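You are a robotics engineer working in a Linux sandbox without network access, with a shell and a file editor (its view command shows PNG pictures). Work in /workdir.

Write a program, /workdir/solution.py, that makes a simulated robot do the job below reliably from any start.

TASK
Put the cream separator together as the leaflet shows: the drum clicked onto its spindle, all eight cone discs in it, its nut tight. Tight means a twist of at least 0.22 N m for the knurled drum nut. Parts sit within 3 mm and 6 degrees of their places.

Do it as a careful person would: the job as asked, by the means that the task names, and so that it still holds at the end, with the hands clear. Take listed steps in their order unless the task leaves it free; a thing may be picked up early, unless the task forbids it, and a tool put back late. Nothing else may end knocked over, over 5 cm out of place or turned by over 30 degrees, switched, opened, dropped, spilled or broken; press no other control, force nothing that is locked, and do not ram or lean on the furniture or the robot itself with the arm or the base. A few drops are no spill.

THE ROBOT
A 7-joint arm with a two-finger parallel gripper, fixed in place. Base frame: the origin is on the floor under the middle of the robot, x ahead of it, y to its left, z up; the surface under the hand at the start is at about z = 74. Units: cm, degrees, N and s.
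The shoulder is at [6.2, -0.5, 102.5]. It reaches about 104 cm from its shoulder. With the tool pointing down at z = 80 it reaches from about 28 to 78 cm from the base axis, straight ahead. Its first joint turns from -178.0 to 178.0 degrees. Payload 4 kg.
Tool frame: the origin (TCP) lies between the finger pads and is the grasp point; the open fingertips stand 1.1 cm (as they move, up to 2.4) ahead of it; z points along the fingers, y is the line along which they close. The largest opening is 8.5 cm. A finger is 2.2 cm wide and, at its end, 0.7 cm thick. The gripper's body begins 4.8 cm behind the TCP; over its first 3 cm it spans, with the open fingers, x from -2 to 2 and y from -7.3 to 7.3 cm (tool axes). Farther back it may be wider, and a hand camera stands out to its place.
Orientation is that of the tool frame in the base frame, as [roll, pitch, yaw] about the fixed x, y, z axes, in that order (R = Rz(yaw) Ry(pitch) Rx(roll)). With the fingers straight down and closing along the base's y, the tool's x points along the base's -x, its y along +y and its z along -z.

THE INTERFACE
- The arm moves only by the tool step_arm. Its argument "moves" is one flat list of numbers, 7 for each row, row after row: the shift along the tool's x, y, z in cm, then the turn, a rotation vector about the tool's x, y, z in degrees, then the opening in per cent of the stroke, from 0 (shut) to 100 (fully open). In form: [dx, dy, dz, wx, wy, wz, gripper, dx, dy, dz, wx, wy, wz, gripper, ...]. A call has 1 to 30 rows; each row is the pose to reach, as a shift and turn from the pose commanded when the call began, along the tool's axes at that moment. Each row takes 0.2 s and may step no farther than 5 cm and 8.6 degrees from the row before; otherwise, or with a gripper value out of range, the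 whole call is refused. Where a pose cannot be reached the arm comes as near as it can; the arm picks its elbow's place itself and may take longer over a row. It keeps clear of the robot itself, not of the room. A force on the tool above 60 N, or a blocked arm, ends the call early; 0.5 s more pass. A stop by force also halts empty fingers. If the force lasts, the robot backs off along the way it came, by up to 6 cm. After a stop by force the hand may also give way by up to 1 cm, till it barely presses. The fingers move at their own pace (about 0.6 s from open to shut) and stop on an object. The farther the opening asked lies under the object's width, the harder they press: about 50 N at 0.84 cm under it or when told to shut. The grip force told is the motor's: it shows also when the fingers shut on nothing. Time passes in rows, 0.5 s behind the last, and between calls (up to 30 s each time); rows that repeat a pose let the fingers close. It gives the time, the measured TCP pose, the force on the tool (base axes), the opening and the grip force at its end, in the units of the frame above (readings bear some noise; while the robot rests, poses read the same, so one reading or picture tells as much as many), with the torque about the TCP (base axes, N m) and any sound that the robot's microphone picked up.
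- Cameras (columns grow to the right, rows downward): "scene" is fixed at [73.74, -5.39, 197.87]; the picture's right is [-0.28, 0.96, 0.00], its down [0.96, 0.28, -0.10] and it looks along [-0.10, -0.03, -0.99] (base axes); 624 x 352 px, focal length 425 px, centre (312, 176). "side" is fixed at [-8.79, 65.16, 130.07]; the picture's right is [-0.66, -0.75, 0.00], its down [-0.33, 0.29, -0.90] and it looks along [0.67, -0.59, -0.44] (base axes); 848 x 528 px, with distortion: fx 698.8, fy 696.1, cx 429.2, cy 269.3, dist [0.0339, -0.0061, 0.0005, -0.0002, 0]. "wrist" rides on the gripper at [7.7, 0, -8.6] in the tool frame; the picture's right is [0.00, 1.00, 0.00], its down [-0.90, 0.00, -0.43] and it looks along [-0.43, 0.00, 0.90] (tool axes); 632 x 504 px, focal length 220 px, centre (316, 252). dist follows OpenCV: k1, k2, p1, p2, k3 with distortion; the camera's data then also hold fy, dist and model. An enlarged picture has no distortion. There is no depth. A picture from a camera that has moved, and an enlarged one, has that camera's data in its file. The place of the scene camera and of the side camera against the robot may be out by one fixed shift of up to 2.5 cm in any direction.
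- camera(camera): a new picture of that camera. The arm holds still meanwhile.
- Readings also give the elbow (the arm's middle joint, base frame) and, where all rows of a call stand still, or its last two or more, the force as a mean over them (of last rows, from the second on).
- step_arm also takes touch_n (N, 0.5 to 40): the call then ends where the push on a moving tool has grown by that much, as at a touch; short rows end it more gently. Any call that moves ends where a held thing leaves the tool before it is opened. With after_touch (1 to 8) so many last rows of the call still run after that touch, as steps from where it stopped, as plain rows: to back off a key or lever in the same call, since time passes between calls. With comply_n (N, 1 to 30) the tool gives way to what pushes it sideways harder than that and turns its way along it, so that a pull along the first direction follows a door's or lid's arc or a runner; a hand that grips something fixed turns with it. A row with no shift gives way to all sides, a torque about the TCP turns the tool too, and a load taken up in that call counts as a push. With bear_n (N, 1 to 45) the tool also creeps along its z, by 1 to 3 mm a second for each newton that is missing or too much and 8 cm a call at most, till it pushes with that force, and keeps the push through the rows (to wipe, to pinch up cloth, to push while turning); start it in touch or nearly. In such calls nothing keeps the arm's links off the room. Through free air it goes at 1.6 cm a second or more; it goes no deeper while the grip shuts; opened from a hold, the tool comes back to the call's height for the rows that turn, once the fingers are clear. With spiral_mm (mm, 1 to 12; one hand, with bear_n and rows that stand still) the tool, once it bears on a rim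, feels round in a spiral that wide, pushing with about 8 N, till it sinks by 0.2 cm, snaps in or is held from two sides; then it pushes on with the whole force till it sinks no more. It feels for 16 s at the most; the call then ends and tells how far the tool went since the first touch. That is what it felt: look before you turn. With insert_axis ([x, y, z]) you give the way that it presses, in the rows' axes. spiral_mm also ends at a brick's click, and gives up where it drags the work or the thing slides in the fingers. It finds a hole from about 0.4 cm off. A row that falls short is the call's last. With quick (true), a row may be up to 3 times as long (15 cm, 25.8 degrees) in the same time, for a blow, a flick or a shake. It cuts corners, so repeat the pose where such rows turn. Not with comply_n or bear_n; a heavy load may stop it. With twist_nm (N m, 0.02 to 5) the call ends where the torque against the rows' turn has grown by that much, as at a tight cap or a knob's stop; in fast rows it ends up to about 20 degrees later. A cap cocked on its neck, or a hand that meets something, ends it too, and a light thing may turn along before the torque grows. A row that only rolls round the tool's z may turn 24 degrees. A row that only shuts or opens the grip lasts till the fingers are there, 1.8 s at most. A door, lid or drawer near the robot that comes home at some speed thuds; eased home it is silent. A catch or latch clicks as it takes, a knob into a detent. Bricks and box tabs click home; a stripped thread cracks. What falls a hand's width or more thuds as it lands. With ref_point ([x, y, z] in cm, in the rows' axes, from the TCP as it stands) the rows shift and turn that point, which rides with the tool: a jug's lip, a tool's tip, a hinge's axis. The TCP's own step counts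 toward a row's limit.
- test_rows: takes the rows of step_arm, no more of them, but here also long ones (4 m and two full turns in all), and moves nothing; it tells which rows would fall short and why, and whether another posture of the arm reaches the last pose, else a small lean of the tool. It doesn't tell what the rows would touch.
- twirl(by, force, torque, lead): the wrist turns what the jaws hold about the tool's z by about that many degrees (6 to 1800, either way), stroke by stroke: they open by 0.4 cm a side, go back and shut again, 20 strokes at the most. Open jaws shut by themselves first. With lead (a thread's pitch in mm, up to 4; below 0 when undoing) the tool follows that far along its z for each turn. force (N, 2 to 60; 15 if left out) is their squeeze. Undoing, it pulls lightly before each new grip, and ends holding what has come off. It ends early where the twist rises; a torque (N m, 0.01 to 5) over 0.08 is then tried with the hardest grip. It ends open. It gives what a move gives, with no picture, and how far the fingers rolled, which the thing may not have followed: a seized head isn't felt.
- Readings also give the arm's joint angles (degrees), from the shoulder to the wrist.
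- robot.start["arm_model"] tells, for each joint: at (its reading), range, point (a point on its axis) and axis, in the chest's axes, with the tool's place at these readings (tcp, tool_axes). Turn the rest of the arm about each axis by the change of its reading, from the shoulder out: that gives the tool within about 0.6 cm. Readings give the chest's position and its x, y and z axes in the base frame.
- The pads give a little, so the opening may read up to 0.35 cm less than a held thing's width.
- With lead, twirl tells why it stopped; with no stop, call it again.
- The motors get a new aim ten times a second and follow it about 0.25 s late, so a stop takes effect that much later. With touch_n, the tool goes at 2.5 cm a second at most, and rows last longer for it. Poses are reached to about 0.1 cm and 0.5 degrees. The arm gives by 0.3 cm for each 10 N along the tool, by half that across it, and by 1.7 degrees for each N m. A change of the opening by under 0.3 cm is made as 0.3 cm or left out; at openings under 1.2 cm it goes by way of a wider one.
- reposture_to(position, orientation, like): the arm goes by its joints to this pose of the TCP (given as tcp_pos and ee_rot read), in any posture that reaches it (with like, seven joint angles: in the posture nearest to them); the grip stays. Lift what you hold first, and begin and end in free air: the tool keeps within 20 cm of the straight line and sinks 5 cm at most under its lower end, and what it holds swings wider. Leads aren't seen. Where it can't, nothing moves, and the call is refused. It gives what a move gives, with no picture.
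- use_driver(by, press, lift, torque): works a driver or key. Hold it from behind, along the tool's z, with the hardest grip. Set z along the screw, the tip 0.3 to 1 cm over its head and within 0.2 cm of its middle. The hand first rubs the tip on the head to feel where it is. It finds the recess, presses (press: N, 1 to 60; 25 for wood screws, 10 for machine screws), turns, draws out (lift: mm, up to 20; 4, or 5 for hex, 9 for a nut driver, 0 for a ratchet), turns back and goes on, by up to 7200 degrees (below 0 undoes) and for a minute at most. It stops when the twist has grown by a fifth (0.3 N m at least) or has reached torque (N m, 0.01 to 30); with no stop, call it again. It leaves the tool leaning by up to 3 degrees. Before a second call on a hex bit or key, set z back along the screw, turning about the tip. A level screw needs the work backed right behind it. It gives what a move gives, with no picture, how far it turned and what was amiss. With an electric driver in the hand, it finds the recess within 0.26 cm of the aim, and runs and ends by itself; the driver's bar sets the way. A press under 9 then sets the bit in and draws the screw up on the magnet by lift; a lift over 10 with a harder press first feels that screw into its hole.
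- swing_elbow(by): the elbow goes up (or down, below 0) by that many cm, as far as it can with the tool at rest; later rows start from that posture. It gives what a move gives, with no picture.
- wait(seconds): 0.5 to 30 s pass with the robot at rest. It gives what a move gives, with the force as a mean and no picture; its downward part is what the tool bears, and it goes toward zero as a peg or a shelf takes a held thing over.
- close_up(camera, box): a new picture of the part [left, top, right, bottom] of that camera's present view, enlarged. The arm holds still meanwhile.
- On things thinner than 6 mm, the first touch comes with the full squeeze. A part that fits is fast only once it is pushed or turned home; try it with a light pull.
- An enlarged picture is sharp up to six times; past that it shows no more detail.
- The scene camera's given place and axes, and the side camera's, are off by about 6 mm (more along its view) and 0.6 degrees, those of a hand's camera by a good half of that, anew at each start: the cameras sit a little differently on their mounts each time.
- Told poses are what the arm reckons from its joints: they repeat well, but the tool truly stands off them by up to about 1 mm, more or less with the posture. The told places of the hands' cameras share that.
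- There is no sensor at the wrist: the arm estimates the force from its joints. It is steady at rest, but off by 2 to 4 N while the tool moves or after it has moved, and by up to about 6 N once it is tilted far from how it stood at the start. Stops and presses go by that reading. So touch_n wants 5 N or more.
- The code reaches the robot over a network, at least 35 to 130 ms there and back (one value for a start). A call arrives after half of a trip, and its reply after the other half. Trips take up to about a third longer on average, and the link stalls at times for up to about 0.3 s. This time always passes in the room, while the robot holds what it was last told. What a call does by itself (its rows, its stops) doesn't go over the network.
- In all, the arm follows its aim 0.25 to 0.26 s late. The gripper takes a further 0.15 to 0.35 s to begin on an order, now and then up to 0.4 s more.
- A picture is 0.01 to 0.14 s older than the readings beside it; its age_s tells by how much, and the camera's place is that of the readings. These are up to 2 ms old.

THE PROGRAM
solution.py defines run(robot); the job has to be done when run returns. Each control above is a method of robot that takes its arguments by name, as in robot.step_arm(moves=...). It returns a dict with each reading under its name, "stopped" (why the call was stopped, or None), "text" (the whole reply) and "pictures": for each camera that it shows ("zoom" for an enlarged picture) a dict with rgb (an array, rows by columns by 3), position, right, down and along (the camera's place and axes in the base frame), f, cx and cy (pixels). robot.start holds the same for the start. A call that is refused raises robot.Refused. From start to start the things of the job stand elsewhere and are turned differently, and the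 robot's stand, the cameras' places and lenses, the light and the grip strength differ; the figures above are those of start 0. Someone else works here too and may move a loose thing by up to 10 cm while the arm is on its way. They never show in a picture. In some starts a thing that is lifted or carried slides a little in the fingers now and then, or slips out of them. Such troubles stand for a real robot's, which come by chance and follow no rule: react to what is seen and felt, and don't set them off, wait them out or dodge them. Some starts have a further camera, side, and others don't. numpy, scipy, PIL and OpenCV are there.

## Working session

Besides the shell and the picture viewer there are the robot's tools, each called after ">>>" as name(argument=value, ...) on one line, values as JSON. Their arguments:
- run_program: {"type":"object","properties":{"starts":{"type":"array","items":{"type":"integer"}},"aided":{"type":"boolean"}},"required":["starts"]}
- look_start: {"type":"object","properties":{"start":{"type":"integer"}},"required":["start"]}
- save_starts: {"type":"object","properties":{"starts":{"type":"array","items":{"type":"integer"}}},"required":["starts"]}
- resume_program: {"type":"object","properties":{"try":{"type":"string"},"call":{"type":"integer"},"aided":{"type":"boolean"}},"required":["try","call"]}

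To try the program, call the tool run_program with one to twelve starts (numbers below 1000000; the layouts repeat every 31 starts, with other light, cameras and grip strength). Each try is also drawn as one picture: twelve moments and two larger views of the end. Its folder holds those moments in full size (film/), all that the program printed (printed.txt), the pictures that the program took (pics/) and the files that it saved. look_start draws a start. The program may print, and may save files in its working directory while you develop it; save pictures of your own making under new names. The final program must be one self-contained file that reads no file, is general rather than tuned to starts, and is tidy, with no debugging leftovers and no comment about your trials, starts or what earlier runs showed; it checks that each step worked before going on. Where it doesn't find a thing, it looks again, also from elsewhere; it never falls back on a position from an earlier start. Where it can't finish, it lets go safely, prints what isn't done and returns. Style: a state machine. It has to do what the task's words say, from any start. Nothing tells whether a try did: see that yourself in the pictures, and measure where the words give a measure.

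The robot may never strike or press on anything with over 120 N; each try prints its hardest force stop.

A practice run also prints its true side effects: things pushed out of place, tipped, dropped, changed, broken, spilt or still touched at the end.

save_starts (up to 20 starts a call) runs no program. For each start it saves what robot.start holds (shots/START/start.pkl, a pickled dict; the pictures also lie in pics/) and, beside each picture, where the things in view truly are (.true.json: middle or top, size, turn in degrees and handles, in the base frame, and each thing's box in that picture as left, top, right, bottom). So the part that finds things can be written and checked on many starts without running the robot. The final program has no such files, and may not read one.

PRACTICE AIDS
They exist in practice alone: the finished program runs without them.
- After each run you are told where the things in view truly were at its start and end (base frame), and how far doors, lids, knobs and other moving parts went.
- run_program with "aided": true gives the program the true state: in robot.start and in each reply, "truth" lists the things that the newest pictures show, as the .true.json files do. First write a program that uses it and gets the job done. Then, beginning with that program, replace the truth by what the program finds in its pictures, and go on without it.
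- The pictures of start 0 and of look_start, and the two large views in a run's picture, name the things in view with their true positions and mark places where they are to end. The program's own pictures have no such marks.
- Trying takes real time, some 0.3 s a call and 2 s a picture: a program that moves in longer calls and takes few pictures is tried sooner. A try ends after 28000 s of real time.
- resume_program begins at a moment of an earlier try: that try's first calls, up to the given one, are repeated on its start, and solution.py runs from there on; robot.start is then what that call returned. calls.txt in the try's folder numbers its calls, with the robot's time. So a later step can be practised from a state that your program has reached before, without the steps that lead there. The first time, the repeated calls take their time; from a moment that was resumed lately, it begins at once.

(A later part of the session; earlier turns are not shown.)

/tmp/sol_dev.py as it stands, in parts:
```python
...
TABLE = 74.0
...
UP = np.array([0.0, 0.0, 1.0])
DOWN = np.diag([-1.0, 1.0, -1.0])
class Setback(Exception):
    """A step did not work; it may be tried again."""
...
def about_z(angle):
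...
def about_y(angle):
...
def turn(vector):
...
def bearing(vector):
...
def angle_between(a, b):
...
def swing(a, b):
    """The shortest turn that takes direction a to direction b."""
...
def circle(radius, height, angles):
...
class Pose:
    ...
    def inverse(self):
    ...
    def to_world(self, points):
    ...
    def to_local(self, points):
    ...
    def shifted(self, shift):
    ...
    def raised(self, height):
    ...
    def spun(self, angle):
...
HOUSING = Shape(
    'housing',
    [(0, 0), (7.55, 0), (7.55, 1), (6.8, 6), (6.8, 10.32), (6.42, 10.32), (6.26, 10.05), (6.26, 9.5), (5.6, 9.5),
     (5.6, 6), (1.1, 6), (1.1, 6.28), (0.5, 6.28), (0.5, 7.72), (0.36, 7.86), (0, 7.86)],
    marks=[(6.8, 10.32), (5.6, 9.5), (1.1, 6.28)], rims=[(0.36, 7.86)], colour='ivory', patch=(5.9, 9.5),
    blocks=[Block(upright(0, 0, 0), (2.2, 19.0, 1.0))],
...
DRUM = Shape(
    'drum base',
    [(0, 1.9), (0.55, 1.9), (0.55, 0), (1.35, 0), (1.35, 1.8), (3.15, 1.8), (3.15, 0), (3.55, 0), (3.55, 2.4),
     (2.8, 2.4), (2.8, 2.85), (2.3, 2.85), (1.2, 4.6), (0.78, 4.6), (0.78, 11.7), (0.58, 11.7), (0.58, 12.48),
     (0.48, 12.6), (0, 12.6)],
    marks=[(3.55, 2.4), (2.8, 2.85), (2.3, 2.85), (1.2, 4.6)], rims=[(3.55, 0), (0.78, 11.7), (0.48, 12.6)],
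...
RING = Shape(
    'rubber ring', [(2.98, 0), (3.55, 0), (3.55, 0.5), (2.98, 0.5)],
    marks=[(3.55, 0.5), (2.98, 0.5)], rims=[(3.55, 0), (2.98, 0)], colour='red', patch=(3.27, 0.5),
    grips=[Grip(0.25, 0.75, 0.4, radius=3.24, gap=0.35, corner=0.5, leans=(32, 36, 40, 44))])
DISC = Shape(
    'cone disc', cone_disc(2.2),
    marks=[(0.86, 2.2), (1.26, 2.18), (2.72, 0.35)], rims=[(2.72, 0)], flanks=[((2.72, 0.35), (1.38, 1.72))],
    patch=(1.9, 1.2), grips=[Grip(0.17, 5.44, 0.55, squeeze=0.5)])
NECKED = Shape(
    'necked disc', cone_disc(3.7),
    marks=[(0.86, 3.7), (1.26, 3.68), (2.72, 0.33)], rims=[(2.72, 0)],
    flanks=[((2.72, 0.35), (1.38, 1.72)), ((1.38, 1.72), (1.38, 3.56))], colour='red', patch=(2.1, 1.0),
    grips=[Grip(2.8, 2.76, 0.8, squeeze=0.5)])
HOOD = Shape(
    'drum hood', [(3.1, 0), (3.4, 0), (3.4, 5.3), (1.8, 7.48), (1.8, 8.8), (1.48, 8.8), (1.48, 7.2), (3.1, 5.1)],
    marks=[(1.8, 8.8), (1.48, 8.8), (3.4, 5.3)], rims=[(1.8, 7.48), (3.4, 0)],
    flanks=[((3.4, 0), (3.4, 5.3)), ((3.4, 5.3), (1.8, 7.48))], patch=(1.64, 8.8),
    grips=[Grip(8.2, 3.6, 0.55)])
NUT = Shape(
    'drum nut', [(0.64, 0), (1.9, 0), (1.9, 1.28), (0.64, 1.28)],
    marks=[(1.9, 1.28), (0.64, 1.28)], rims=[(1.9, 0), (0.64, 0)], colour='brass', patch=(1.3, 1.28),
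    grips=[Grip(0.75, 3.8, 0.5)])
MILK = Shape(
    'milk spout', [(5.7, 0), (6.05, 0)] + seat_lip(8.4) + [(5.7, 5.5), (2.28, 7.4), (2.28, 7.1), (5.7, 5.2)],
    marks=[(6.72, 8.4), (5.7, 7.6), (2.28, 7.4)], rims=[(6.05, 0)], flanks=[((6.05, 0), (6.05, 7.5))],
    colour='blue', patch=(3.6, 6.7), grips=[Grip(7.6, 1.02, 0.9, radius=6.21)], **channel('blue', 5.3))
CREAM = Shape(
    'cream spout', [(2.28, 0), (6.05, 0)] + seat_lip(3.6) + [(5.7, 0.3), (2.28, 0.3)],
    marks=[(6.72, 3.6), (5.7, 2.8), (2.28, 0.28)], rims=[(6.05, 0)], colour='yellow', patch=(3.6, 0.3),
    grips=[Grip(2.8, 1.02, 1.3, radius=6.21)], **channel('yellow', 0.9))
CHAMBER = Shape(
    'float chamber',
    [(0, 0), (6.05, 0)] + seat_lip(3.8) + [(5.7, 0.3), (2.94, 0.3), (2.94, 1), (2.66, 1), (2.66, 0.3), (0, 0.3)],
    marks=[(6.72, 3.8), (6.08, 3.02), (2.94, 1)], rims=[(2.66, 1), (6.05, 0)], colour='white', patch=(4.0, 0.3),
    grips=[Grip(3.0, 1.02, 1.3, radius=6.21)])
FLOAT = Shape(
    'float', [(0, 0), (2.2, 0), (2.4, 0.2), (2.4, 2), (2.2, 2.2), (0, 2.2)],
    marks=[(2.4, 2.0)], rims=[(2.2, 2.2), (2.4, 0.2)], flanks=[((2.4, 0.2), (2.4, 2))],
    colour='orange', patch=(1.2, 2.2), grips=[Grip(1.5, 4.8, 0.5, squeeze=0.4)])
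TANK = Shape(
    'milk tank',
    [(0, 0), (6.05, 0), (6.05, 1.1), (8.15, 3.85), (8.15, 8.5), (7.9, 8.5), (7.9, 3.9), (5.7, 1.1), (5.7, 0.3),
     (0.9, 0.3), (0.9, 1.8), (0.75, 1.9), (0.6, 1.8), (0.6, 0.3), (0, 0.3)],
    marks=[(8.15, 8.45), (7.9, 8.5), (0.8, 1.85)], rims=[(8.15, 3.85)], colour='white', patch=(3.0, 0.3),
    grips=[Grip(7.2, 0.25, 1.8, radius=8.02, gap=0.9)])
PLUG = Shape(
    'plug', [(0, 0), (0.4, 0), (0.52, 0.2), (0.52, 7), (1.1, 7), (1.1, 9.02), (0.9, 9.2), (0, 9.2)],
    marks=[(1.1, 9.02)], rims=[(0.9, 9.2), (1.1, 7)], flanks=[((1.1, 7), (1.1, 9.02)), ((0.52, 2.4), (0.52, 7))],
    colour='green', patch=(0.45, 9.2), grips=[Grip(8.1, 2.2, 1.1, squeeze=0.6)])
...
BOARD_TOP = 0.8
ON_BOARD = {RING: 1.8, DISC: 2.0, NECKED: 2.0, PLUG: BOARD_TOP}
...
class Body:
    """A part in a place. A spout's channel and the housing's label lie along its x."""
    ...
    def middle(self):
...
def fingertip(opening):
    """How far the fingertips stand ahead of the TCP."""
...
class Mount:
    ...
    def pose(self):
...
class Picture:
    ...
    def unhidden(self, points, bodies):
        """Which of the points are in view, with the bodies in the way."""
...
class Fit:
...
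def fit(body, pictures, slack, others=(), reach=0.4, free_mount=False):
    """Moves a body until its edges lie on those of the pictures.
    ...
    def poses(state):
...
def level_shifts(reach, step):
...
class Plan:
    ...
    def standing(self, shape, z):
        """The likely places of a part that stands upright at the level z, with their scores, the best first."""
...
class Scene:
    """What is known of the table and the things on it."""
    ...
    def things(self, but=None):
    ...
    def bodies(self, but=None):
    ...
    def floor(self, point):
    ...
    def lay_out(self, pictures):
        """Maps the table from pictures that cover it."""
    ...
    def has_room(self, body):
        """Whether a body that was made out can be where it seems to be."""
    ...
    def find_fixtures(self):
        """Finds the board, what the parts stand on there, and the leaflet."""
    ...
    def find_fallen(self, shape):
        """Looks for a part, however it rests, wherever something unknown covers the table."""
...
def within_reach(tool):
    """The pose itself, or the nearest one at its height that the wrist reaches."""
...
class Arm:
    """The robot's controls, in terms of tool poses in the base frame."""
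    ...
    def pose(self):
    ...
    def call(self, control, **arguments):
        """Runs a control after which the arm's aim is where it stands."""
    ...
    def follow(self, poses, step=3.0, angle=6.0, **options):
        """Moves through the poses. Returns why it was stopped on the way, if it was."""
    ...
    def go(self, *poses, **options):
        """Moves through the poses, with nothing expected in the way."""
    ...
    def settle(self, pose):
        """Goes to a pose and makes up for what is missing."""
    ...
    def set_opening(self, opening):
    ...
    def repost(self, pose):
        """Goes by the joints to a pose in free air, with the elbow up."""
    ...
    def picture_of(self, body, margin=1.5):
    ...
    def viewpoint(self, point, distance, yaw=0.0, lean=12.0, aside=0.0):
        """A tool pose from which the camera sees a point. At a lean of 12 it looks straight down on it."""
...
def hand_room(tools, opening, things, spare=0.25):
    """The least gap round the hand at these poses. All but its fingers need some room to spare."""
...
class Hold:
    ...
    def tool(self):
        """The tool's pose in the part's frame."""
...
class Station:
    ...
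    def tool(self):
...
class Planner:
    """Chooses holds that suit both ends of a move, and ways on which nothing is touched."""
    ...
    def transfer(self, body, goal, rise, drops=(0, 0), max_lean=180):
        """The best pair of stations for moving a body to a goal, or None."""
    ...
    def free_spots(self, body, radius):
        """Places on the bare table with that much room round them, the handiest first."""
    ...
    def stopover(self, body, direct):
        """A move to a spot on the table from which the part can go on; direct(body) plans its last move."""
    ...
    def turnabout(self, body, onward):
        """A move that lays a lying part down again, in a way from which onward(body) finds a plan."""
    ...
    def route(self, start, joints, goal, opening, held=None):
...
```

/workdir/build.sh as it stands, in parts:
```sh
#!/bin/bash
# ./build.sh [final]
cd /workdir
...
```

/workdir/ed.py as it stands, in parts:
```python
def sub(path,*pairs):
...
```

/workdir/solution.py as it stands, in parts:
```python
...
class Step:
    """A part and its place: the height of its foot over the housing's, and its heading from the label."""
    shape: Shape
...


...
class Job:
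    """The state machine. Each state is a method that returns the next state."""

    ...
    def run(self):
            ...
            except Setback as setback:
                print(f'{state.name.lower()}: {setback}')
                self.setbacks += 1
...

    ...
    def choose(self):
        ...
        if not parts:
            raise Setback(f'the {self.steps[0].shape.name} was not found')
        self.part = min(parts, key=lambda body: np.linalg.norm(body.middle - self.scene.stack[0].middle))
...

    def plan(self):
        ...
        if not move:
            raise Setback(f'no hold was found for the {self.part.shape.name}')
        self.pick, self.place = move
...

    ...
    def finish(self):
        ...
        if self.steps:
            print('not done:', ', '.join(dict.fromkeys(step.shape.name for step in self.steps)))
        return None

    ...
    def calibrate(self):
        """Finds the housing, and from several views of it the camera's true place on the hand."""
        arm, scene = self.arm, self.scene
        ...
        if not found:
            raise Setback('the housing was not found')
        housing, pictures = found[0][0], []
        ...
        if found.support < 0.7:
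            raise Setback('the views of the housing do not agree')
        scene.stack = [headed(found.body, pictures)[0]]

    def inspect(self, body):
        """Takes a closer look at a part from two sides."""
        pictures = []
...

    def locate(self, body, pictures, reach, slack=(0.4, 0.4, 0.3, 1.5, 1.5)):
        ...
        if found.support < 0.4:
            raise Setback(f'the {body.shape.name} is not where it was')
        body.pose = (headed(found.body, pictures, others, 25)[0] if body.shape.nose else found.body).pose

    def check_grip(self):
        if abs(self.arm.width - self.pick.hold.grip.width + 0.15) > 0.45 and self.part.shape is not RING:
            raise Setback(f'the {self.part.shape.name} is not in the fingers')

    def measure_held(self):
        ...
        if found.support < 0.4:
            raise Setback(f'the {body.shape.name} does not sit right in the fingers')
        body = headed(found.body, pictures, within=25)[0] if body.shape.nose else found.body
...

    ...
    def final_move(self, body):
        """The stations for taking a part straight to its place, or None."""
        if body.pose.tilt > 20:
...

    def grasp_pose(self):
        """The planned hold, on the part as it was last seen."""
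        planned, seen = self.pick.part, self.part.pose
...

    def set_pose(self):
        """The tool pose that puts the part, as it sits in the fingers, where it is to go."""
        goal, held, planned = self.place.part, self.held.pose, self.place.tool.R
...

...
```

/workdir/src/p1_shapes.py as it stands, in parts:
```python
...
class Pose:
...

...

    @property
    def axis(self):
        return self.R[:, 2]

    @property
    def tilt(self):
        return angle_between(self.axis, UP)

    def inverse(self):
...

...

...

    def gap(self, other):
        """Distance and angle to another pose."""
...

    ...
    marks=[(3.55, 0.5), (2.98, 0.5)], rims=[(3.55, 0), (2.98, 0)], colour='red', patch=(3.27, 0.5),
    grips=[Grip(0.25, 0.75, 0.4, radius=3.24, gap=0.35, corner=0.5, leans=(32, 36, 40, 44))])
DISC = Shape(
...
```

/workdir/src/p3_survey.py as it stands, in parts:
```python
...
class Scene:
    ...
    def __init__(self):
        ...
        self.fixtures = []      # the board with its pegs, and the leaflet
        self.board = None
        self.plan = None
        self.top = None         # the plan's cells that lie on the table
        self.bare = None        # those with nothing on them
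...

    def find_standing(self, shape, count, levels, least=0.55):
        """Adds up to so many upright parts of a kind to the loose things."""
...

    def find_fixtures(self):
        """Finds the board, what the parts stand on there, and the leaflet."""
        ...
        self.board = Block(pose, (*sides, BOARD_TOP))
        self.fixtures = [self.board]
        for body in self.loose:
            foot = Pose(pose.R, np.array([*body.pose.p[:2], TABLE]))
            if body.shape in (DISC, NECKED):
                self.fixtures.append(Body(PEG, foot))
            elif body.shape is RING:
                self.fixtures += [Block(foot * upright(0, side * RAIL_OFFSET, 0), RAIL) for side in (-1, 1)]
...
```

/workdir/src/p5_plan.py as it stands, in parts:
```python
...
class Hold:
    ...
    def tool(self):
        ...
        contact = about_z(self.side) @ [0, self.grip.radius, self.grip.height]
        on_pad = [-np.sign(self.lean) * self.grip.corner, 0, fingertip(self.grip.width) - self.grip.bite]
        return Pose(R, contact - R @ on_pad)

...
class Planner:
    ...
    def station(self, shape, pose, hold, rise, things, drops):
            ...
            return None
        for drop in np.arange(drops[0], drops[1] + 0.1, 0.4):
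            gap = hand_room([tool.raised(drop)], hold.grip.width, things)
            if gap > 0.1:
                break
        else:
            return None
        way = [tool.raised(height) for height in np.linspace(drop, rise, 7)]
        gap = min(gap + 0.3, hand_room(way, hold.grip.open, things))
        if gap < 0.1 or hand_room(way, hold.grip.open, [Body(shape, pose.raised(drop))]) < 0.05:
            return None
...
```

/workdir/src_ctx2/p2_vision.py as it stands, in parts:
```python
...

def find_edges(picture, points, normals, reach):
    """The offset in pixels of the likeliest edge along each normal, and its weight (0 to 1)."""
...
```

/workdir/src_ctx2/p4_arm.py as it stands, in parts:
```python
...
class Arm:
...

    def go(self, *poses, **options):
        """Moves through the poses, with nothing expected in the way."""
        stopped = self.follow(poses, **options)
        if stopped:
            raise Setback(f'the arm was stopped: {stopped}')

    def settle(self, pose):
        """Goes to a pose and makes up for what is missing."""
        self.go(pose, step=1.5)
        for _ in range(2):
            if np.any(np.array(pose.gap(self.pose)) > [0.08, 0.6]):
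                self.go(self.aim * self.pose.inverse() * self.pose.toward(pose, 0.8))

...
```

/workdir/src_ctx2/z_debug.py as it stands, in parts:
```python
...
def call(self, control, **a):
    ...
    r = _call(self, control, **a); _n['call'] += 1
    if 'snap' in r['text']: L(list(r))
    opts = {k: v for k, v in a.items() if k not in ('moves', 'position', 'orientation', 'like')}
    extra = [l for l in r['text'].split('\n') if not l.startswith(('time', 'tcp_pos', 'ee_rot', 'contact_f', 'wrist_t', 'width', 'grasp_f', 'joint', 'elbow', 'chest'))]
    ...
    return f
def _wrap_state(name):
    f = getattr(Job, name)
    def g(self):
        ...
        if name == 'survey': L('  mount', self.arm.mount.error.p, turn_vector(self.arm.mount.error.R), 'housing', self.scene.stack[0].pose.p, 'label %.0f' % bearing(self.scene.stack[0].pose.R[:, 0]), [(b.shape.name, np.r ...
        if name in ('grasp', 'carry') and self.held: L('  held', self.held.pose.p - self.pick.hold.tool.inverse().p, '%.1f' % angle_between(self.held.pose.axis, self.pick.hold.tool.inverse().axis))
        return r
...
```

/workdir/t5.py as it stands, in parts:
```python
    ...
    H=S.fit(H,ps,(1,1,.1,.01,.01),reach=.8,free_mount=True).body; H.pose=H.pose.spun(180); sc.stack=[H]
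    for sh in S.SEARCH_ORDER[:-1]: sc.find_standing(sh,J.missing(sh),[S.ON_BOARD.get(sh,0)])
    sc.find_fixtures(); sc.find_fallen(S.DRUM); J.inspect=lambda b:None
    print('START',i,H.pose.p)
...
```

```bash
cd /workdir && cat > e1.py <<'EOF'
from ed import *
between('p5',"        for drop in np.arange(drops[0], drops[1] + 0.1, 0.4):","        if gap < 0.1 or hand_room(way",
"""        for drop in np.arange(drops[0], drops[1] + 0.1, 0.4):
            if all(hand_room([tool.raised(drop)], opening, things) > 0.1 for opening in (hold.grip.open, hold.grip.width)):
                break
        else:
            return None
        way = [tool.raised(height) for height in np.linspace(drop, rise, 7)]
        gap = hand_room(way, hold.grip.open, things)
""")
sub('p1',"leans=(32, 36, 40, 44))])","leans=(36, 40, 44))])")
EOF
python3 e1.py; time python3 t5.py 8 0; grep -h twirl runs/010_start8/log.txt | cut -c1-700; grep -h -B3 -A2 "snap" runs/010_start8/log.txt | cut -c1-400
```

```text
START 8 [58.5  1.8 74. ]
  rubber ring    final lean  -40 side 270/255 drop 1.6 cost 4.2 6.5  0.9s 
START 0 [58.3 -3.1 74. ]
  drum base      stop  lean -106 side   0/  0 drop 0.0 cost 0.5 0.7  0.6s [ 57.7 -27.6  78.1]
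  drum base      stop  lean   82 side 180/135 drop 0.0 cost 2.9 12.1  0.3s [ 60. -22.  74.]
  rubber ring    final lean   40 side 270/195 drop 1.6 cost 3.9 6.9  1.0s 
  c265 t503 twirl {'by': 1800, 'force': 20, 'torque': 0.35, 'lead': 1.5} p[58.44  2.14 20.83] F[0 2 1] w5.68/0 q[  27   38   44   80  -26   73 -172] mean force: [0.04, 1.76, 0.81] | fingers rolled: 910.0 | strokes: 6
  c37 t80 step_9 {'touch_n': 7} p[58.12  2.14 16.24] e[-0.06 -0.01 -0.08] 0.3 F[-1  2 -1] w1.60/44 q[-12  39 -25  82  17  63 -16] 
  c38 t81 step_3 {'touch_n': 6} p[58.22  2.15 15.99] e[0.04 0.   0.22] 0.3 F[-1  1  3] w1.60/44 q[-12  39 -25  82  18  62 -16] 
['stopped', 'text', 'time', 'tcp_pos', 'ee_rot', 'contact_force', 'mean force', 'wrist_torque', 'width', 'grasp_force', 'joint angles', 'elbow', "joints allow a turn about the tool's z of", 'chest position', 'chest axes', 'heard', 'pictures']
  c39 t83 step_5 {'bear_n': 45} p[58.53  2.17 14.89] e[ 0.34  0.02 -0.95] 1.2 F[-4  0 26] w1.60/47 q[-12  40 -24  84  18  60 -17] mean force: [-4.08, 0.46, 22.88] | heard: snap
  c40 t85 step_2  p[58.5   2.16 14.71] e[-0.03 -0.01 -0.18] 0.2 F[-2  1  1] w2.80/0 q[-12  40 -24  84  18  59 -16] mean force: [-1.81, 0.67, 0.68]
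  c41 t86 step_5  p[58.29  2.14 19.53] e[-0.23 -0.03 -1.81] 0.9 F[-2  1 -1] w2.80/0 q[-12  37 -25  79  16  67 -15] 
real	1m12.738s
user	1m11.846s
sys	0m1.162s
```

```bash
cd /workdir && cat > src/p6_job.py <<'EOF'


# ---------------------------------------------------------------- the job

@dataclass
class Step:
    """A part and its place: the height of its foot over the housing's, and its heading from the label."""
    shape: Shape
    height: float
    heading: float = 0.0
    drops: tuple = (0.0, 0.0)   # how far it may slide down the drum's tube by itself, at least and at most
    proud: float = 0.0          # how far over its place it comes to rest until it is fastened


DISC_PITCH = 0.6
STEPS = [
    Step(DRUM, 6.3, proud=0.6), Step(RING, 8.7, drops=(0.4, 2.4)),
    *(Step(DISC, 9.15 + k * DISC_PITCH, drops=(0.2, 4.6)) for k in range(8)),
    Step(NECKED, 9.15 + 8 * DISC_PITCH, drops=(0.0, 0.8)), Step(HOOD, 9.2), Step(NUT, 18.0, proud=0.7),
    Step(MILK, 9.5, heading=-60), Step(CREAM, 17.1, heading=60), Step(CHAMBER, 19.9), Step(FLOAT, 20.2),
    Step(TANK, 22.9), Step(PLUG, 23.2)]
SEARCH_ORDER = [TANK, MILK, CREAM, CHAMBER, FLOAT, NECKED, RING, PLUG, DISC, HOOD, NUT, DRUM]
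NUT_TORQUE, NUT_PITCH = 0.35, 1.75
SURE = 0.6                      # the support from which a fit is believed
TRIES = 4                       # setbacks that one step may have


class State(Enum):
    SURVEY = auto()
    CHOOSE = auto()
    PLAN = auto()
    APPROACH = auto()
    GRASP = auto()
    CARRY = auto()
    SET = auto()
    FASTEN = auto()
    RELEASE = auto()
    CHECK = auto()
    RECOVER = auto()
    FINISH = auto()


class Job:
    """The state machine. Each state is a method that returns the next state."""

    def __init__(self, robot):
        self.arm = Arm(robot)
        self.scene = Scene()
        self.planner = Planner(self.scene)
        self.steps = list(STEPS)
        self.part = None            # the body that is being worked on
        self.pick = self.place = None
        self.final = False          # whether this move ends in the part's place
        self.held = None            # the part, in the tool's frame
        self.setbacks = 0           # in the present step

    def run(self):
        state = State.SURVEY
        while state is not None:
            try:
                state = getattr(self, state.name.lower())()
            except Setback as setback:
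                print(f'{state.name.lower()}: {setback}')
                self.setbacks += 1
                state = State.FINISH if self.setbacks > TRIES + 1 else State.RECOVER

    # ------------------------------------------------------------ states

    def survey(self):
        """Looks over the whole table, each time from other places, and finds the parts that are still to go in."""
        arm, scene = self.arm, self.scene
        arm.opening = 0.0
        arm.go(within_reach(arm.pose.raised(max(0.0, TABLE + 40 - arm.pose.p[2]))))
        ahead, aside = ((47, 0), (49, 7), (44, -7))[self.setbacks % 3]
        views = [Pose(about_z(180) @ DOWN @ about_y(13), np.array([ahead, y + aside, TABLE + 44]))
                 for y in (-42, -14, 14, 42)]
        arm.repost(views[0])
        pictures = []
        for view in views:
            arm.go(view, step=4.5)
            pictures.append(arm.picture())
        scene.loose = []
        if not scene.board:
            scene.lay_out(pictures)
            self.calibrate()
        scene.lay_out(pictures)
        for shape in SEARCH_ORDER:
            scene.find_standing(shape, self.missing(shape))
        if not scene.board:
            scene.find_fixtures()
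        for shape in SEARCH_ORDER:
            if self.missing(shape):
                scene.find_fallen(shape)
        return State.CHOOSE

    def choose(self):
        if not self.steps:
            return State.FINISH
        parts = [body for body in self.scene.loose if body.shape is self.steps[0].shape]
        if not parts:
            raise Setback(f'the {self.steps[0].shape.name} was not found')
        self.part = min(parts, key=lambda body: np.linalg.norm(body.middle - self.scene.stack[0].middle))
        if self.part.pose.tilt > 20 or self.part.shape.nose:
            self.inspect(self.part)
        return State.PLAN

    def plan(self):
        planner = self.planner
        move = self.final_move(self.part)
        self.final = move is not None
        move = move or planner.stopover(self.part, self.final_move)
        if not move and self.part.pose.tilt > 20:
            move = planner.turnabout(self.part, lambda body: planner.stopover(body, self.final_move))
        if not move:
            raise Setback(f'no hold was found for the {self.part.shape.name}')
        self.pick, self.place = move
        return State.APPROACH

    def approach(self):
        """Comes down over the part, looking from three heights."""
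        arm, part, pick = self.arm, self.part, self.pick
        arm.opening = pick.hold.grip.open
        self.travel(within_reach(pick.tool.raised(max(pick.rise, TABLE + 18 - pick.tool.p[2]))))
        self.check_surroundings()
        arm.go(pick.tool.raised(pick.rise), touch_n=12)
        pictures = [arm.picture_of(part, 2.5)]
        self.locate(part, pictures, 1.5)
        arm.go(self.grasp_pose().raised(2.5), touch_n=12)
        pictures.append(arm.picture_of(part))
        self.locate(part, pictures, 0.3)
        return State.GRASP

    def grasp(self):
        arm, part, grip = self.arm, self.part, self.pick.hold.grip
        tool = self.grasp_pose()
        arm.go(tool.raised(2.2))
        arm.go(tool, step=0.4, touch_n=9)
        arm.settle(tool)
        arm.set_opening(grip.width - grip.squeeze)
        self.check_grip()
        self.held = Body(part.shape, arm.pose.inverse() * part.pose)
        self.scene.loose.remove(part)
        arm.go(tool.raised(self.pick.rise), step=1.2)
        self.measure_held()
        return State.CARRY

    def carry(self):
        self.travel(self.set_pose().raised(self.place.rise))
        return State.SET

    def set(self):
        """Lowers the part onto its place. Where it catches, it is lifted and measured anew, and then felt in."""
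        arm, place = self.arm, self.place
        step = self.steps[0] if self.final else Step(self.part.shape, 0.0)
        for attempt in range(3):
            self.measure_held()
            tool = self.set_pose()
            arm.settle(tool.raised(min(place.rise - 0.7, arm.pose.p[2] - tool.p[2])))
            self.lower(tool.raised(place.drop), step.proud)
            if attempt and arm.pose.p[2] - tool.p[2] > place.drop + step.proud + 0.3:
                arm.follow([arm.aim] * 2, bear_n=8, spiral_mm=4, insert_axis=(-UP @ arm.aim.R).tolist())
            self.check_grip()
            if arm.pose.p[2] - tool.p[2] < place.drop + step.proud + 0.3:
                return State.FASTEN if step.proud else State.RELEASE
            arm.go(arm.aim.raised(1.5), step=0.7)
        raise Setback(f'the {self.part.shape.name} catches on its way down')

    def fasten(self):
        """Presses the drum home or tightens the nut."""
        arm = self.arm
        if self.part.shape is DRUM:
            for _ in range(6):
                arm.follow([arm.aim] * 5, bear_n=45)
                if arm.reply.get('heard'):
                    return State.RELEASE
            raise Setback('the drum did not click')
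        for _ in range(5):
            if arm.call('twirl', by=1800, force=20, torque=NUT_TORQUE, lead=NUT_PITCH)['stopped']:
                return State.RELEASE
        raise Setback('the nut did not get tight')

    def release(self):
        arm, place = self.arm, self.place
        arm.set_opening(place.hold.grip.open)
        self.held = None
        arm.go(arm.aim.raised(max(place.tool.p[2] + place.rise - arm.aim.p[2], 4.0)), step=1.5)
        return State.CHECK

    def check(self):
        """Sees whether the part is where it was to go; if not, it is taken up again."""
        part, scene, goal = self.part, self.scene, self.place.part
        part.pose = goal
        if part.shape.nose or not self.is_seen(part, [self.arm.picture_of(part)]) or self.misfit(part, goal) > 0.8:
            part.pose = goal
            self.inspect(part)
        if self.final and self.misfit(part, goal) < 1:
            scene.stack.append(Body(part.shape, self.goal()))
            self.steps.pop(0)
            self.setbacks = 0
            return State.CHOOSE
        if self.final:
            print(f'check: the {part.shape.name} does not sit right')
            self.setbacks += 1
        scene.loose.append(part)
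        return State.FINISH if self.setbacks > TRIES else State.PLAN

    def recover(self):
        """Frees the hand and takes it up, for a new start from the survey."""
        arm = self.arm
        if self.held and self.is_gripped():
            self.put_down()
        self.held = None
        if self.pick:
            arm.set_opening(max(arm.width, self.pick.hold.grip.open))
        arm.follow([within_reach(arm.pose.raised(max(0.0, TABLE + 36 - arm.pose.p[2])))], step=1.5, touch_n=15)
        return State.FINISH if self.setbacks > TRIES else State.SURVEY

    def finish(self):
        self.arm.follow([within_reach(self.arm.pose.raised(8))], touch_n=15)
        if self.steps:
            print('not done:', ', '.join(dict.fromkeys(step.shape.name for step in self.steps)))
        return None

    # ------------------------------------------------------------ looking

    def missing(self, shape):
        return sum(step.shape is shape for step in self.steps) - sum(body.shape is shape for body in self.scene.loose)

    def calibrate(self):
        """Finds the housing, and from several views of it the camera's true place on the hand."""
        arm, scene = self.arm, self.scene
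        found = scene.plan.standing(HOUSING, TABLE)
        if not found:
            raise Setback('the housing was not found')
        housing, pictures = found[0][0], []
        scene.stack = [housing]
        for view in ((28, 88, 8, -30), (26, 60, 30, 0), (36, 0, 12, 0), (26, -40, -12, 0), (24, -88, 12, 0)):
            self.travel(arm.viewpoint(housing.pose.p + 8 * UP, *view))
            pictures.append(arm.picture_of(housing))
        housing = best_shift(housing, pictures[2:3], level_shifts(1.2, 0.1))[0]
        found = fit(housing, pictures, (1, 1, 0.1, 0.01, 0.01), reach=0.8, free_mount=True)
        if found.support < SURE:
            raise Setback('the views of the housing do not agree')
        scene.stack = [headed(found.body, pictures)[0]]

    def check_surroundings(self):
        """Makes sure that the things near the part are still where they were."""
        picture = self.arm.picture()
        for body in self.scene.loose:
            others = self.scene.bodies(but=body)
            near = np.linalg.norm(body.middle - self.part.middle) < body.shape.radius + 14
            if near and in_view(picture, body, others) > 0.7:
                score = best_shift(body, [picture], level_shifts(1.0, 0.15), others)[1]
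                if score < 0.25 and not self.setbacks:
                    raise Setback(f'the {body.shape.name} is not where it was')

    def inspect(self, body):
        """Takes a closer look at a part from two sides."""
        pictures = []
        for yaw in (-45, 45):
            self.travel(self.arm.viewpoint(body.middle, body.top - body.middle[2] + 23, yaw))
            pictures.append(self.arm.picture_of(body, 3.0))
        self.locate(body, pictures, 1.5, slack=(0.5, 0.5, 0.5, 5, 5))
        if body.shape.nose:
            body.pose = headed(body, pictures, self.scene.bodies(but=body))[0].pose

    def is_seen(self, body, pictures, reach=0.5, slack=(0.3, 0.3, 0.5, 3, 3)):
        """Whether the pictures show a body near its pose, which is then corrected."""
        others = self.scene.bodies(but=body)
        guess = best_shift(body, pictures, level_shifts(reach, 0.1), others)[0]
        found = fit(guess, pictures, slack, others, reach=0.3)
        if found.support < SURE or colour_match(found.body, pictures, others) < 0.3:
            return False
        body.pose = found.body.pose
        return True

    def locate(self, body, pictures, reach, slack=(0.4, 0.4, 0.3, 1.5, 1.5)):
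        if not self.is_seen(body, pictures, reach, slack):
            raise Setback(f'the {body.shape.name} is not where it should be')

    @staticmethod
    def misfit(body, goal):
        """How far a body is off its goal; 1 is the most that will do."""
        off = goal.to_local(body.pose.p)
        heading = abs(bearing(body.pose.R[:, 0] @ goal.R)) if body.shape.nose else 0.0
        return max(np.hypot(*off[:2]) / 0.3, abs(off[2]) / 0.35, angle_between(body.pose.axis, goal.axis) / 5, heading / 4)

    def is_gripped(self):
        return abs(self.arm.width - self.pick.hold.grip.width + 0.1) < min(0.45, self.pick.hold.grip.width / 2 + 0.15)

    def check_grip(self):
        if not self.is_gripped():
            raise Setback(f'the {self.part.shape.name} is not in the fingers')

    def measure_held(self):
        """Finds out how the part sits in the fingers, in which it may have slid or swung."""
        self.check_grip()
        hand, hold = self.arm.pose, self.pick.hold
        body = Body(self.held.shape, hand * self.held.pose)
        pictures = [self.arm.picture_of(body)]
        found = fit(body, pictures, (0.3, 0.3, 0.3, 3, 3), reach=0.4)
        if found.support < 0.85:
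            slides = level_shifts(0.9, 0.15) @ hand.R.T[[0, 2, 1]]
            swings = [hand * Pose(turn([x, y, 0]), np.zeros(3)).about(hold.on_pad) * self.held.pose
                      for x in ((-6, -3, 0, 3, 6) if hold.grip.radius else (0,)) for y in range(-20, 21, 4)]
            guesses = sorted((best_shift(Body(body.shape, pose), pictures, slides) for pose in swings),
                             key=lambda entry: -entry[1])
            fits = [fit(guess, pictures, (0.3, 0.3, 0.3, 3, 3), reach=0.25) for guess, _ in guesses[:3]]
            found = max([found, *fits], key=lambda entry: entry.support)
        if found.support < SURE:
            raise Setback(f'the {body.shape.name} does not sit right in the fingers')
        self.held = Body(body.shape, pictures[0].hand.inverse() * found.body.pose)

    # ------------------------------------------------------------ moving

    def goal(self):
        step = self.steps[0]
        return self.scene.stack[0].pose.raised(step.height).spun(step.heading)

    def final_move(self, body):
        """The stations for taking a part straight to its place, or None."""
        if body.pose.tilt > 20:
            return None
        goal = self.goal()
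        rise = max(other.top for other in self.scene.stack) - goal.p[2] + 1.5
        return self.planner.transfer(body, goal, rise, self.steps[0].drops, 0 if body.shape is NUT else 44)

    def grasp_pose(self):
        """The planned hold, on the part as it was last seen."""
        planned, seen = self.pick.part, self.part.pose
        moved = Pose(swing(planned.axis, seen.axis) @ planned.R, seen.p)
        tool = moved * self.pick.hold.tool
        return Pose(self.pick.tool.R, tool.p) if planned.gap(moved)[1] < 3 else tool

    def set_pose(self):
        """The tool pose that puts the part, as it sits in the fingers, where it is to go."""
        goal, held, planned = self.place.part, self.held.pose, self.place.tool.R
        R = goal.R @ held.R.T if self.held.shape.nose else swing(planned @ held.axis, goal.axis) @ planned
        return Pose(R, goal.p - R @ held.p)

    def lower(self, tool, proud):
        """Goes down to a pose, the last of the way slowly, unless something is touched before."""
        if not self.arm.follow([tool.raised(proud + 0.5)], step=0.5, touch_n=7):
            self.arm.follow([tool.raised(-0.05)], step=0.2, touch_n=6)

    def put_down(self):
        """Stands what the hand holds on a free spot of the table."""
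        arm, shape = self.arm, self.held.shape
        body = Body(shape, arm.pose * self.held.pose)
        for spot in self.planner.free_spots(body, shape.radius + 5.0)[:1]:
            lowest = body.pose.to_world(shape.skin)[:, 2].min()
            tool = arm.pose.shifted([*(spot - body.middle[:2]), TABLE - lowest])
            self.travel(within_reach(tool.raised(4.0)))
            self.lower(tool.raised(-0.5), 1.0)

    def travel(self, goal):
        arm = self.arm
        arm.go(*self.planner.route(arm.pose, arm.joints, goal, max(arm.opening, arm.width), self.held))


def run(robot):
    Job(robot).run()
EOF
cat > e1.py <<'EOF'
from ed import *
sub('p1','''    def gap(self, other):''','''    def about(self, point):
        """The same turn, made about a point."""
        return self.shifted(point - self.R @ point)

    def gap(self, other):''')
sub('p2','''def find_edges(picture''','''def in_view(picture, body, others):
    """The share of a body's main edges that the picture should show."""
    points = body.pose.to_world(np.concatenate([circle(*mark, np.arange(0, 360, 20)) for mark in body.shape.marks]))
    return picture.unhidden(points, others).mean()


def find_edges(picture''')
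sub('p5','''    @property
    def tool(self):
        """The tool's pose in the part's frame."""''','''    @property
    def on_pad(self):
        """The place of contact in the tool's frame."""
        return np.array([-np.sign(self.lean) * self.grip.corner, 0, fingertip(self.grip.width) - self.grip.bite])

    @property
    def tool(self):
        """The tool's pose in the part's frame."""''',
'''        on_pad = [-np.sign(self.lean) * self.grip.corner, 0, fingertip(self.grip.width) - self.grip.bite]
        return Pose(R, contact - R @ on_pad)''','''        return Pose(R, contact - R @ self.on_pad)''')
between('p4',"    def go(self","    def settle",'''    def go(self, *poses, **options):
        """Moves through the poses, with nothing expected in the way."""
        for way in (poses, poses[-1:], poses[-1:]):
            stopped = self.follow(way, **options)
            if stopped:
                raise Setback(f'the arm was stopped: {stopped}')
            if np.all(np.array(poses[-1].gap(self.pose)) < [0.6, 3.0]):
                return
            self.follow([self.aim])
        raise Setback('the arm did not get to its place')

''')
between('p3',"    def find_standing(self","    def find_fixtures",'''    def level(self, shape, point):
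        """The height at which a part would stand at a point: on its rack, on the board or on the table."""
        if self.board is None or any(kind is shape and np.linalg.norm((rack - point)[:2]) < 1.2 for kind, rack in self.racks):
            return TABLE + ON_BOARD.get(shape, 0.0)
        return self.floor(point)

    def find_standing(self, shape, count):
        """Adds up to so many upright parts of a kind to the loose things."""
        levels = {TABLE + level for level in (ON_BOARD.get(shape, 0.0), 0.0, BOARD_TOP)} if count else ()
        found = sorted((entry for level in levels for entry in self.plan.standing(shape, level)), key=lambda entry: -entry[1])
        for body, score in found:
            if count > 0 and score > 0.55 and body.pose.p[2] == self.level(shape, body.pose.p) and self.has_room(body):
                self.loose.append(headed(body, self.plan.pictures, self.bodies())[0] if shape.nose else body)
                count -= 1

''')
sub('p3',"""        self.board = None
""","""        self.board = None
        self.racks = []         # the kinds of parts that the board has racks for, and the racks' places
""","""        self.fixtures = [self.board]
        for body in self.loose:
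            foot = Pose(pose.R, np.array([*body.pose.p[:2], TABLE]))
""","""        self.fixtures = [self.board]
        self.racks = [(body.shape, body.pose.p) for body in self.loose if body.shape in ON_BOARD]
        for body in self.loose:
            foot = Pose(pose.R, np.array([*body.pose.p[:2], TABLE]))
            body.pose = body.pose.raised(self.level(body.shape, foot.p) - body.pose.p[2])
""")
sub('z_debug',"def _wrap_state(name):",'''_bs = best_shift
def best_shift(body, pictures, shifts, others=(), **k):
    import sys
    r = _bs(body, pictures, shifts, others, **k)
    if sys._getframe(1).f_code.co_name == 'check_surroundings': L('  near %s i%d %.2f' % (body.shape.name, pictures[0].n, r[1]))
    return r
_cm = colour_match
def colour_match(*a):
    r = _cm(*a)
    if r < 0.8: L('  colour %.2f' % r)
    return r
_hd = headed
def headed(body, pictures, *a, **k):
    r = _hd(body, pictures, *a, **k); L('  headed %s %.1f score %.2f' % (body.shape.name, bearing(r[0].pose.R[:, 0]), r[1]))
    return r
def _wrap_state(name):''',
"    if 'snap' in r['text']: L(list(r))\n","    if control == 'twirl' or (r['stopped'] and 'changed by as much' not in r['stopped']): L('STOP', r['stopped'], r['wrist_torque'])\n",
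"        if name in ('grasp', 'carry') and self.held:","        if name in ('grasp', 'set') and self.held:")
EOF
python3 e1.py; sed -i 's/for sh in S.SEARCH_ORDER\[:-1\]: sc.find_standing(sh,J.missing(sh),\[S.ON_BOARD.get(sh,0)\])/for sh in S.SEARCH_ORDER: sc.find_standing(sh,J.missing(sh))/; s/sc.find_fixtures(); sc.find_fallen(S.DRUM);/sc.find_fixtures(); J.missing(S.DRUM) and sc.find_fallen(S.DRUM);/' t5.py; ./build.sh; python3 t5.py 8 2; grep -n "near =\|SEARCH_ORDER\[" src/*.py | head
```

```text
1603 solution.py
START 8 [58.5  1.8 74. ]
  rubber ring    final lean  -40 side 270/255 drop 1.6 cost 4.2 6.5  1.3s 
START 2 [62.7 -2.7 74. ]
  drum base      stop  lean   58 side 180/120 drop 0.0 cost 5.1 7.0  0.3s [ 52. -14.  74.]
  rubber ring    final lean   40 side 270/165 drop 1.6 cost 3.8 6.5  1.2s 
  drum nut       stop  lean    8 side 165/150 drop 0.0 cost 1.6 1.6  0.5s [ 50. -16.  74.]
src/p3_survey.py:179:            near = thing.distance(points).min(0) < margin
src/p6_job.py:251:            near = np.linalg.norm(body.middle - self.part.middle) < body.shape.radius + 14
```

>>> run_program(starts=[8,2,14])

```text
start 8: the program crashed; ended at 795 s after 363 calls; force stops 0; side effects: none; picture: runs/012_start8/film.png
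truly, at the start (base frame, cm): rubber ring middle [58.5, 31.5, 76.0], turned -84.0 degrees; cone disc middle [40.5, 40.2, 77.1], turned -84.0 degrees; cone disc middle [41.4, 31.7, 77.1], turned -84.0 degrees; cone disc middle [42.3, 23.3, 77.1], turned -84.0 degrees; cone disc middle [43.2, 14.8, 77.1], turned -84.0 degrees; cone disc middle [48.9, 41.1, 77.1], turned -84.0 degrees; cone disc middle [49.8, 32.6, 77.1], turned -84.0 degrees; cone disc middle [50.7, 24.2, 77.1], turned -84.0 degrees; cone disc middle [51.7, 15.7, 77.1], turned -84.0 degrees; necked disc middle [57.4, 42.0, 77.8], turned -84.0 degrees; drum hood middle [49.2, -17.7, 78.4], turned -105.0 degrees; milk spout middle [77.0, -3.8, 78.2], turned 23.0 degrees; cream spout middle [68.6, -26.9, 75.8], turned -134.0 degrees; float chamber middle [44.1, -31.8, 75.9], turned -80.0 degrees; float middle [71.5, 15.8, 75.1], turned 8.0 degrees; milk tank middle [49.1, -50.8, 78.2], turned -91.0 degrees
truly, at the end (base frame, cm): rubber ring middle [58.4, 2.1, 82.8], turned -155.0 degrees; cone disc middle [58.4, 2.2, 88.4], turned -128.0 degrees; cone disc middle [58.4, 2.2, 87.2], turned -113.0 degrees; cone disc middle [58.4, 2.2, 86.0], turned -113.0 degrees; cone disc middle [58.4, 2.1, 84.8], turned -99.0 degrees; cone disc middle [58.4, 2.2, 87.8], turned -128.0 degrees; cone disc middle [58.4, 2.2, 86.6], turned -112.0 degrees; cone disc middle [58.4, 2.2, 85.4], turned -51.0 degrees; cone disc middle [58.4, 2.1, 84.1], turned -117.0 degrees; necked disc middle [58.4, 2.2, 89.8], turned -113.0 degrees; drum hood middle [58.3, 2.2, 87.4], turned -74.0 degrees; milk spout middle [57.5, 4.0, 87.7], turned -152.0 degrees; cream spout middle [68.6, -26.9, 75.8], turned -134.0 degrees; float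 chamber middle [44.1, -31.8, 75.9], turned -80.0 degrees; float middle [71.5, 15.8, 75.1], turned 8.0 degrees; milk tank middle [49.1, -50.8, 78.2], turned -91.0 degrees
check: the milk spout is not where it should be
survey: the arm did not get to its place
Traceback (most recent call last):
  File "solution.py", line 1535, in run
    Job(robot).run()
    ~~~~~~~~~~~~~~^^
  File "solution.py", line 1234, in run
    state = getattr(self, state.name.lower())()
  File "solution.py", line 1596, in g
    r = f(self)
  File "solution.py", line 1250, in survey
    arm.repost(views[0])
    ~~~~~~~~~~^^^^^^^^^^
  File "solution.py", line 967, in repost
    self.call('reposture_to', position=pose.p.tolist(), orientation=angles.tolist(), like=posture(pose).tolist())
                                                                                          ^^^^^^^^^^^^^^^^^^^^
AttributeError: 'NoneType' object has no attribute 'tolist'

start 2: the program crashed; ended at 70 s after 38 calls; force stops 0; side effects: none; picture: runs/012_start2/film.png
truly, at the start (base frame, cm): rubber ring middle [64.5, 28.0, 76.0], turned -86.0 degrees; cone disc middle [46.7, 37.2, 77.1], turned -86.0 degrees; cone disc middle [47.4, 28.7, 77.1], turned -86.0 degrees; cone disc middle [48.0, 20.3, 77.1], turned -86.0 degrees; cone disc middle [48.7, 11.8, 77.1], turned -86.0 degrees; cone disc middle [55.2, 37.9, 77.1], turned -86.0 degrees; cone disc middle [55.8, 29.4, 77.1], turned -86.0 degrees; cone disc middle [56.5, 20.9, 77.1], turned -86.0 degrees; cone disc middle [57.1, 12.4, 77.1], turned -86.0 degrees; necked disc middle [63.7, 38.5, 77.8], turned -86.0 degrees; drum hood middle [51.5, -25.6, 78.4], turned -105.0 degrees; milk spout middle [68.3, -20.5, 78.2],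 turned -89.0 degrees; cream spout middle [80.9, -37.4, 75.8], turned 80.0 degrees; float chamber middle [53.2, -39.3, 75.9], turned -90.0 degrees; float middle [76.0, 17.4, 75.1], turned -18.0 degrees; milk tank middle [60.3, -56.6, 78.2], turned -95.0 degrees
truly, at the end (base frame, cm): rubber ring middle [64.5, 28.0, 76.0], turned -86.0 degrees; cone disc middle [46.7, 37.2, 77.1], turned -86.0 degrees; cone disc middle [47.4, 28.7, 77.1], turned -86.0 degrees; cone disc middle [48.0, 20.3, 77.1], turned -86.0 degrees; cone disc middle [48.7, 11.8, 77.1], turned -86.0 degrees; cone disc middle [55.2, 37.9, 77.1], turned -86.0 degrees; cone disc middle [55.8, 29.4, 77.1], turned -86.0 degrees; cone disc middle [56.5, 20.9, 77.1], turned -86.0 degrees; cone disc middle [57.1, 12.4, 77.1], turned -86.0 degrees; necked disc middle [63.7, 38.5, 77.8], turned -86.0 degrees; drum hood middle [51.5, -25.6, 78.4], turned -105.0 degrees; milk spout middle [68.3, -20.5, 78.2], turned -89.0 degrees; cream spout middle [80.9, -37.4, 75.8], turned 80.0 degrees; float chamber middle [53.2, -39.3, 75.9], turned -90.0 degrees; float middle [76.0, 17.4, 75.1], turned -18.0 degrees; milk tank middle [60.3, -56.6, 78.2], turned -95.0 degrees
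survey: the views of the housing do not agree
survey: the arm did not get to its place
Traceback (most recent call last):
  File "solution.py", line 1535, in run
    Job(robot).run()
    ~~~~~~~~~~~~~~^^
  File "solution.py", line 1234, in run
    state = getattr(self, state.name.lower())()
  File "solution.py", line 1596, in g
    r = f(self)
  File "solution.py", line 1250, in survey
    arm.repost(views[0])
    ~~~~~~~~~~^^^^^^^^^^
  File "solution.py", line 967, in repost
    self.call('reposture_to', position=pose.p.tolist(), orientation=angles.tolist(), like=posture(pose).tolist())
                                                                                          ^^^^^^^^^^^^^^^^^^^^
AttributeError: 'NoneType' object has no attribute 'tolist'

start 14: the program crashed; ended at 92 s after 38 calls; force stops 0; side effects: none; picture: runs/012_start14/film.png
truly, at the start (base frame, cm): rubber ring middle [64.9, 47.2, 76.0], turned -70.0 degrees; cone disc middle [45.3, 51.3, 77.1], turned -70.0 degrees; cone disc middle [48.2, 43.3, 77.1], turned -70.0 degrees; cone disc middle [51.1, 35.3, 77.1], turned -70.0 degrees; cone disc middle [54.0, 27.3, 77.1], turned -70.0 degrees; cone disc middle [53.3, 54.2, 77.1], turned -70.0 degrees; cone disc middle [56.2, 46.2, 77.1], turned -70.0 degrees; cone disc middle [59.1, 38.2, 77.1], turned -70.0 degrees; cone disc middle [62.0, 30.2, 77.1], turned -70.0 degrees; necked disc middle [61.3, 57.1, 77.8], turned -70.0 degrees; drum hood middle [44.1, -8.3, 78.4], turned 74.0 degrees; milk spout middle [71.5, 3.1, 78.2], turned 54.0 degrees; cream spout middle [72.1, -21.1, 75.8], turned 175.0 degrees; float chamber middle [52.0, -21.8, 75.9], turned -92.0 degrees; float middle [45.4, 16.9, 75.1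], turned -119.0 degrees; milk tank middle [50.6, -44.6, 78.2], turned -111.0 degrees
truly, at the end (base frame, cm): rubber ring middle [64.9, 47.2, 76.0], turned -70.0 degrees; cone disc middle [45.3, 51.3, 77.1], turned -70.0 degrees; cone disc middle [48.2, 43.3, 77.1], turned -70.0 degrees; cone disc middle [51.1, 35.3, 77.1], turned -70.0 degrees; cone disc middle [54.0, 27.3, 77.1], turned -70.0 degrees; cone disc middle [53.3, 54.2, 77.1], turned -70.0 degrees; cone disc middle [56.2, 46.2, 77.1], turned -70.0 degrees; cone disc middle [59.1, 38.2, 77.1], turned -70.0 degrees; cone disc middle [62.0, 30.2, 77.1], turned -70.0 degrees; necked disc middle [61.3, 57.1, 77.8], turned -70.0 degrees; drum hood middle [44.1, -8.3, 78.4], turned 74.0 degrees; milk spout middle [71.5, 3.1, 78.2], turned 54.0 degrees; cream spout middle [72.1, -21.1, 75.8], turned 175.0 degrees; float chamber middle [52.0, -21.8, 75.9], turned -92.0 degrees; float middle [45.4, 16.9, 75.1], turned -119.0 degrees; milk tank middle [50.6, -44.6, 78.2], turned -111.0 degrees
survey: the board with the discs was not found
survey: the arm did not get to its place
Traceback (most recent call last):
  File "solution.py", line 1535, in run
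    Job(robot).run()
    ~~~~~~~~~~~~~~^^
  File "solution.py", line 1234, in run
    state = getattr(self, state.name.lower())()
  File "solution.py", line 1596, in g
    r = f(self)
  File "solution.py", line 1250, in survey
    arm.repost(views[0])
    ~~~~~~~~~~^^^^^^^^^^
  File "solution.py", line 967, in repost
    self.call('reposture_to', position=pose.p.tolist(), orientation=angles.tolist(), like=posture(pose).tolist())
                                                                                          ^^^^^^^^^^^^^^^^^^^^
AttributeError: 'NoneType' object has no attribute 'tolist'
```

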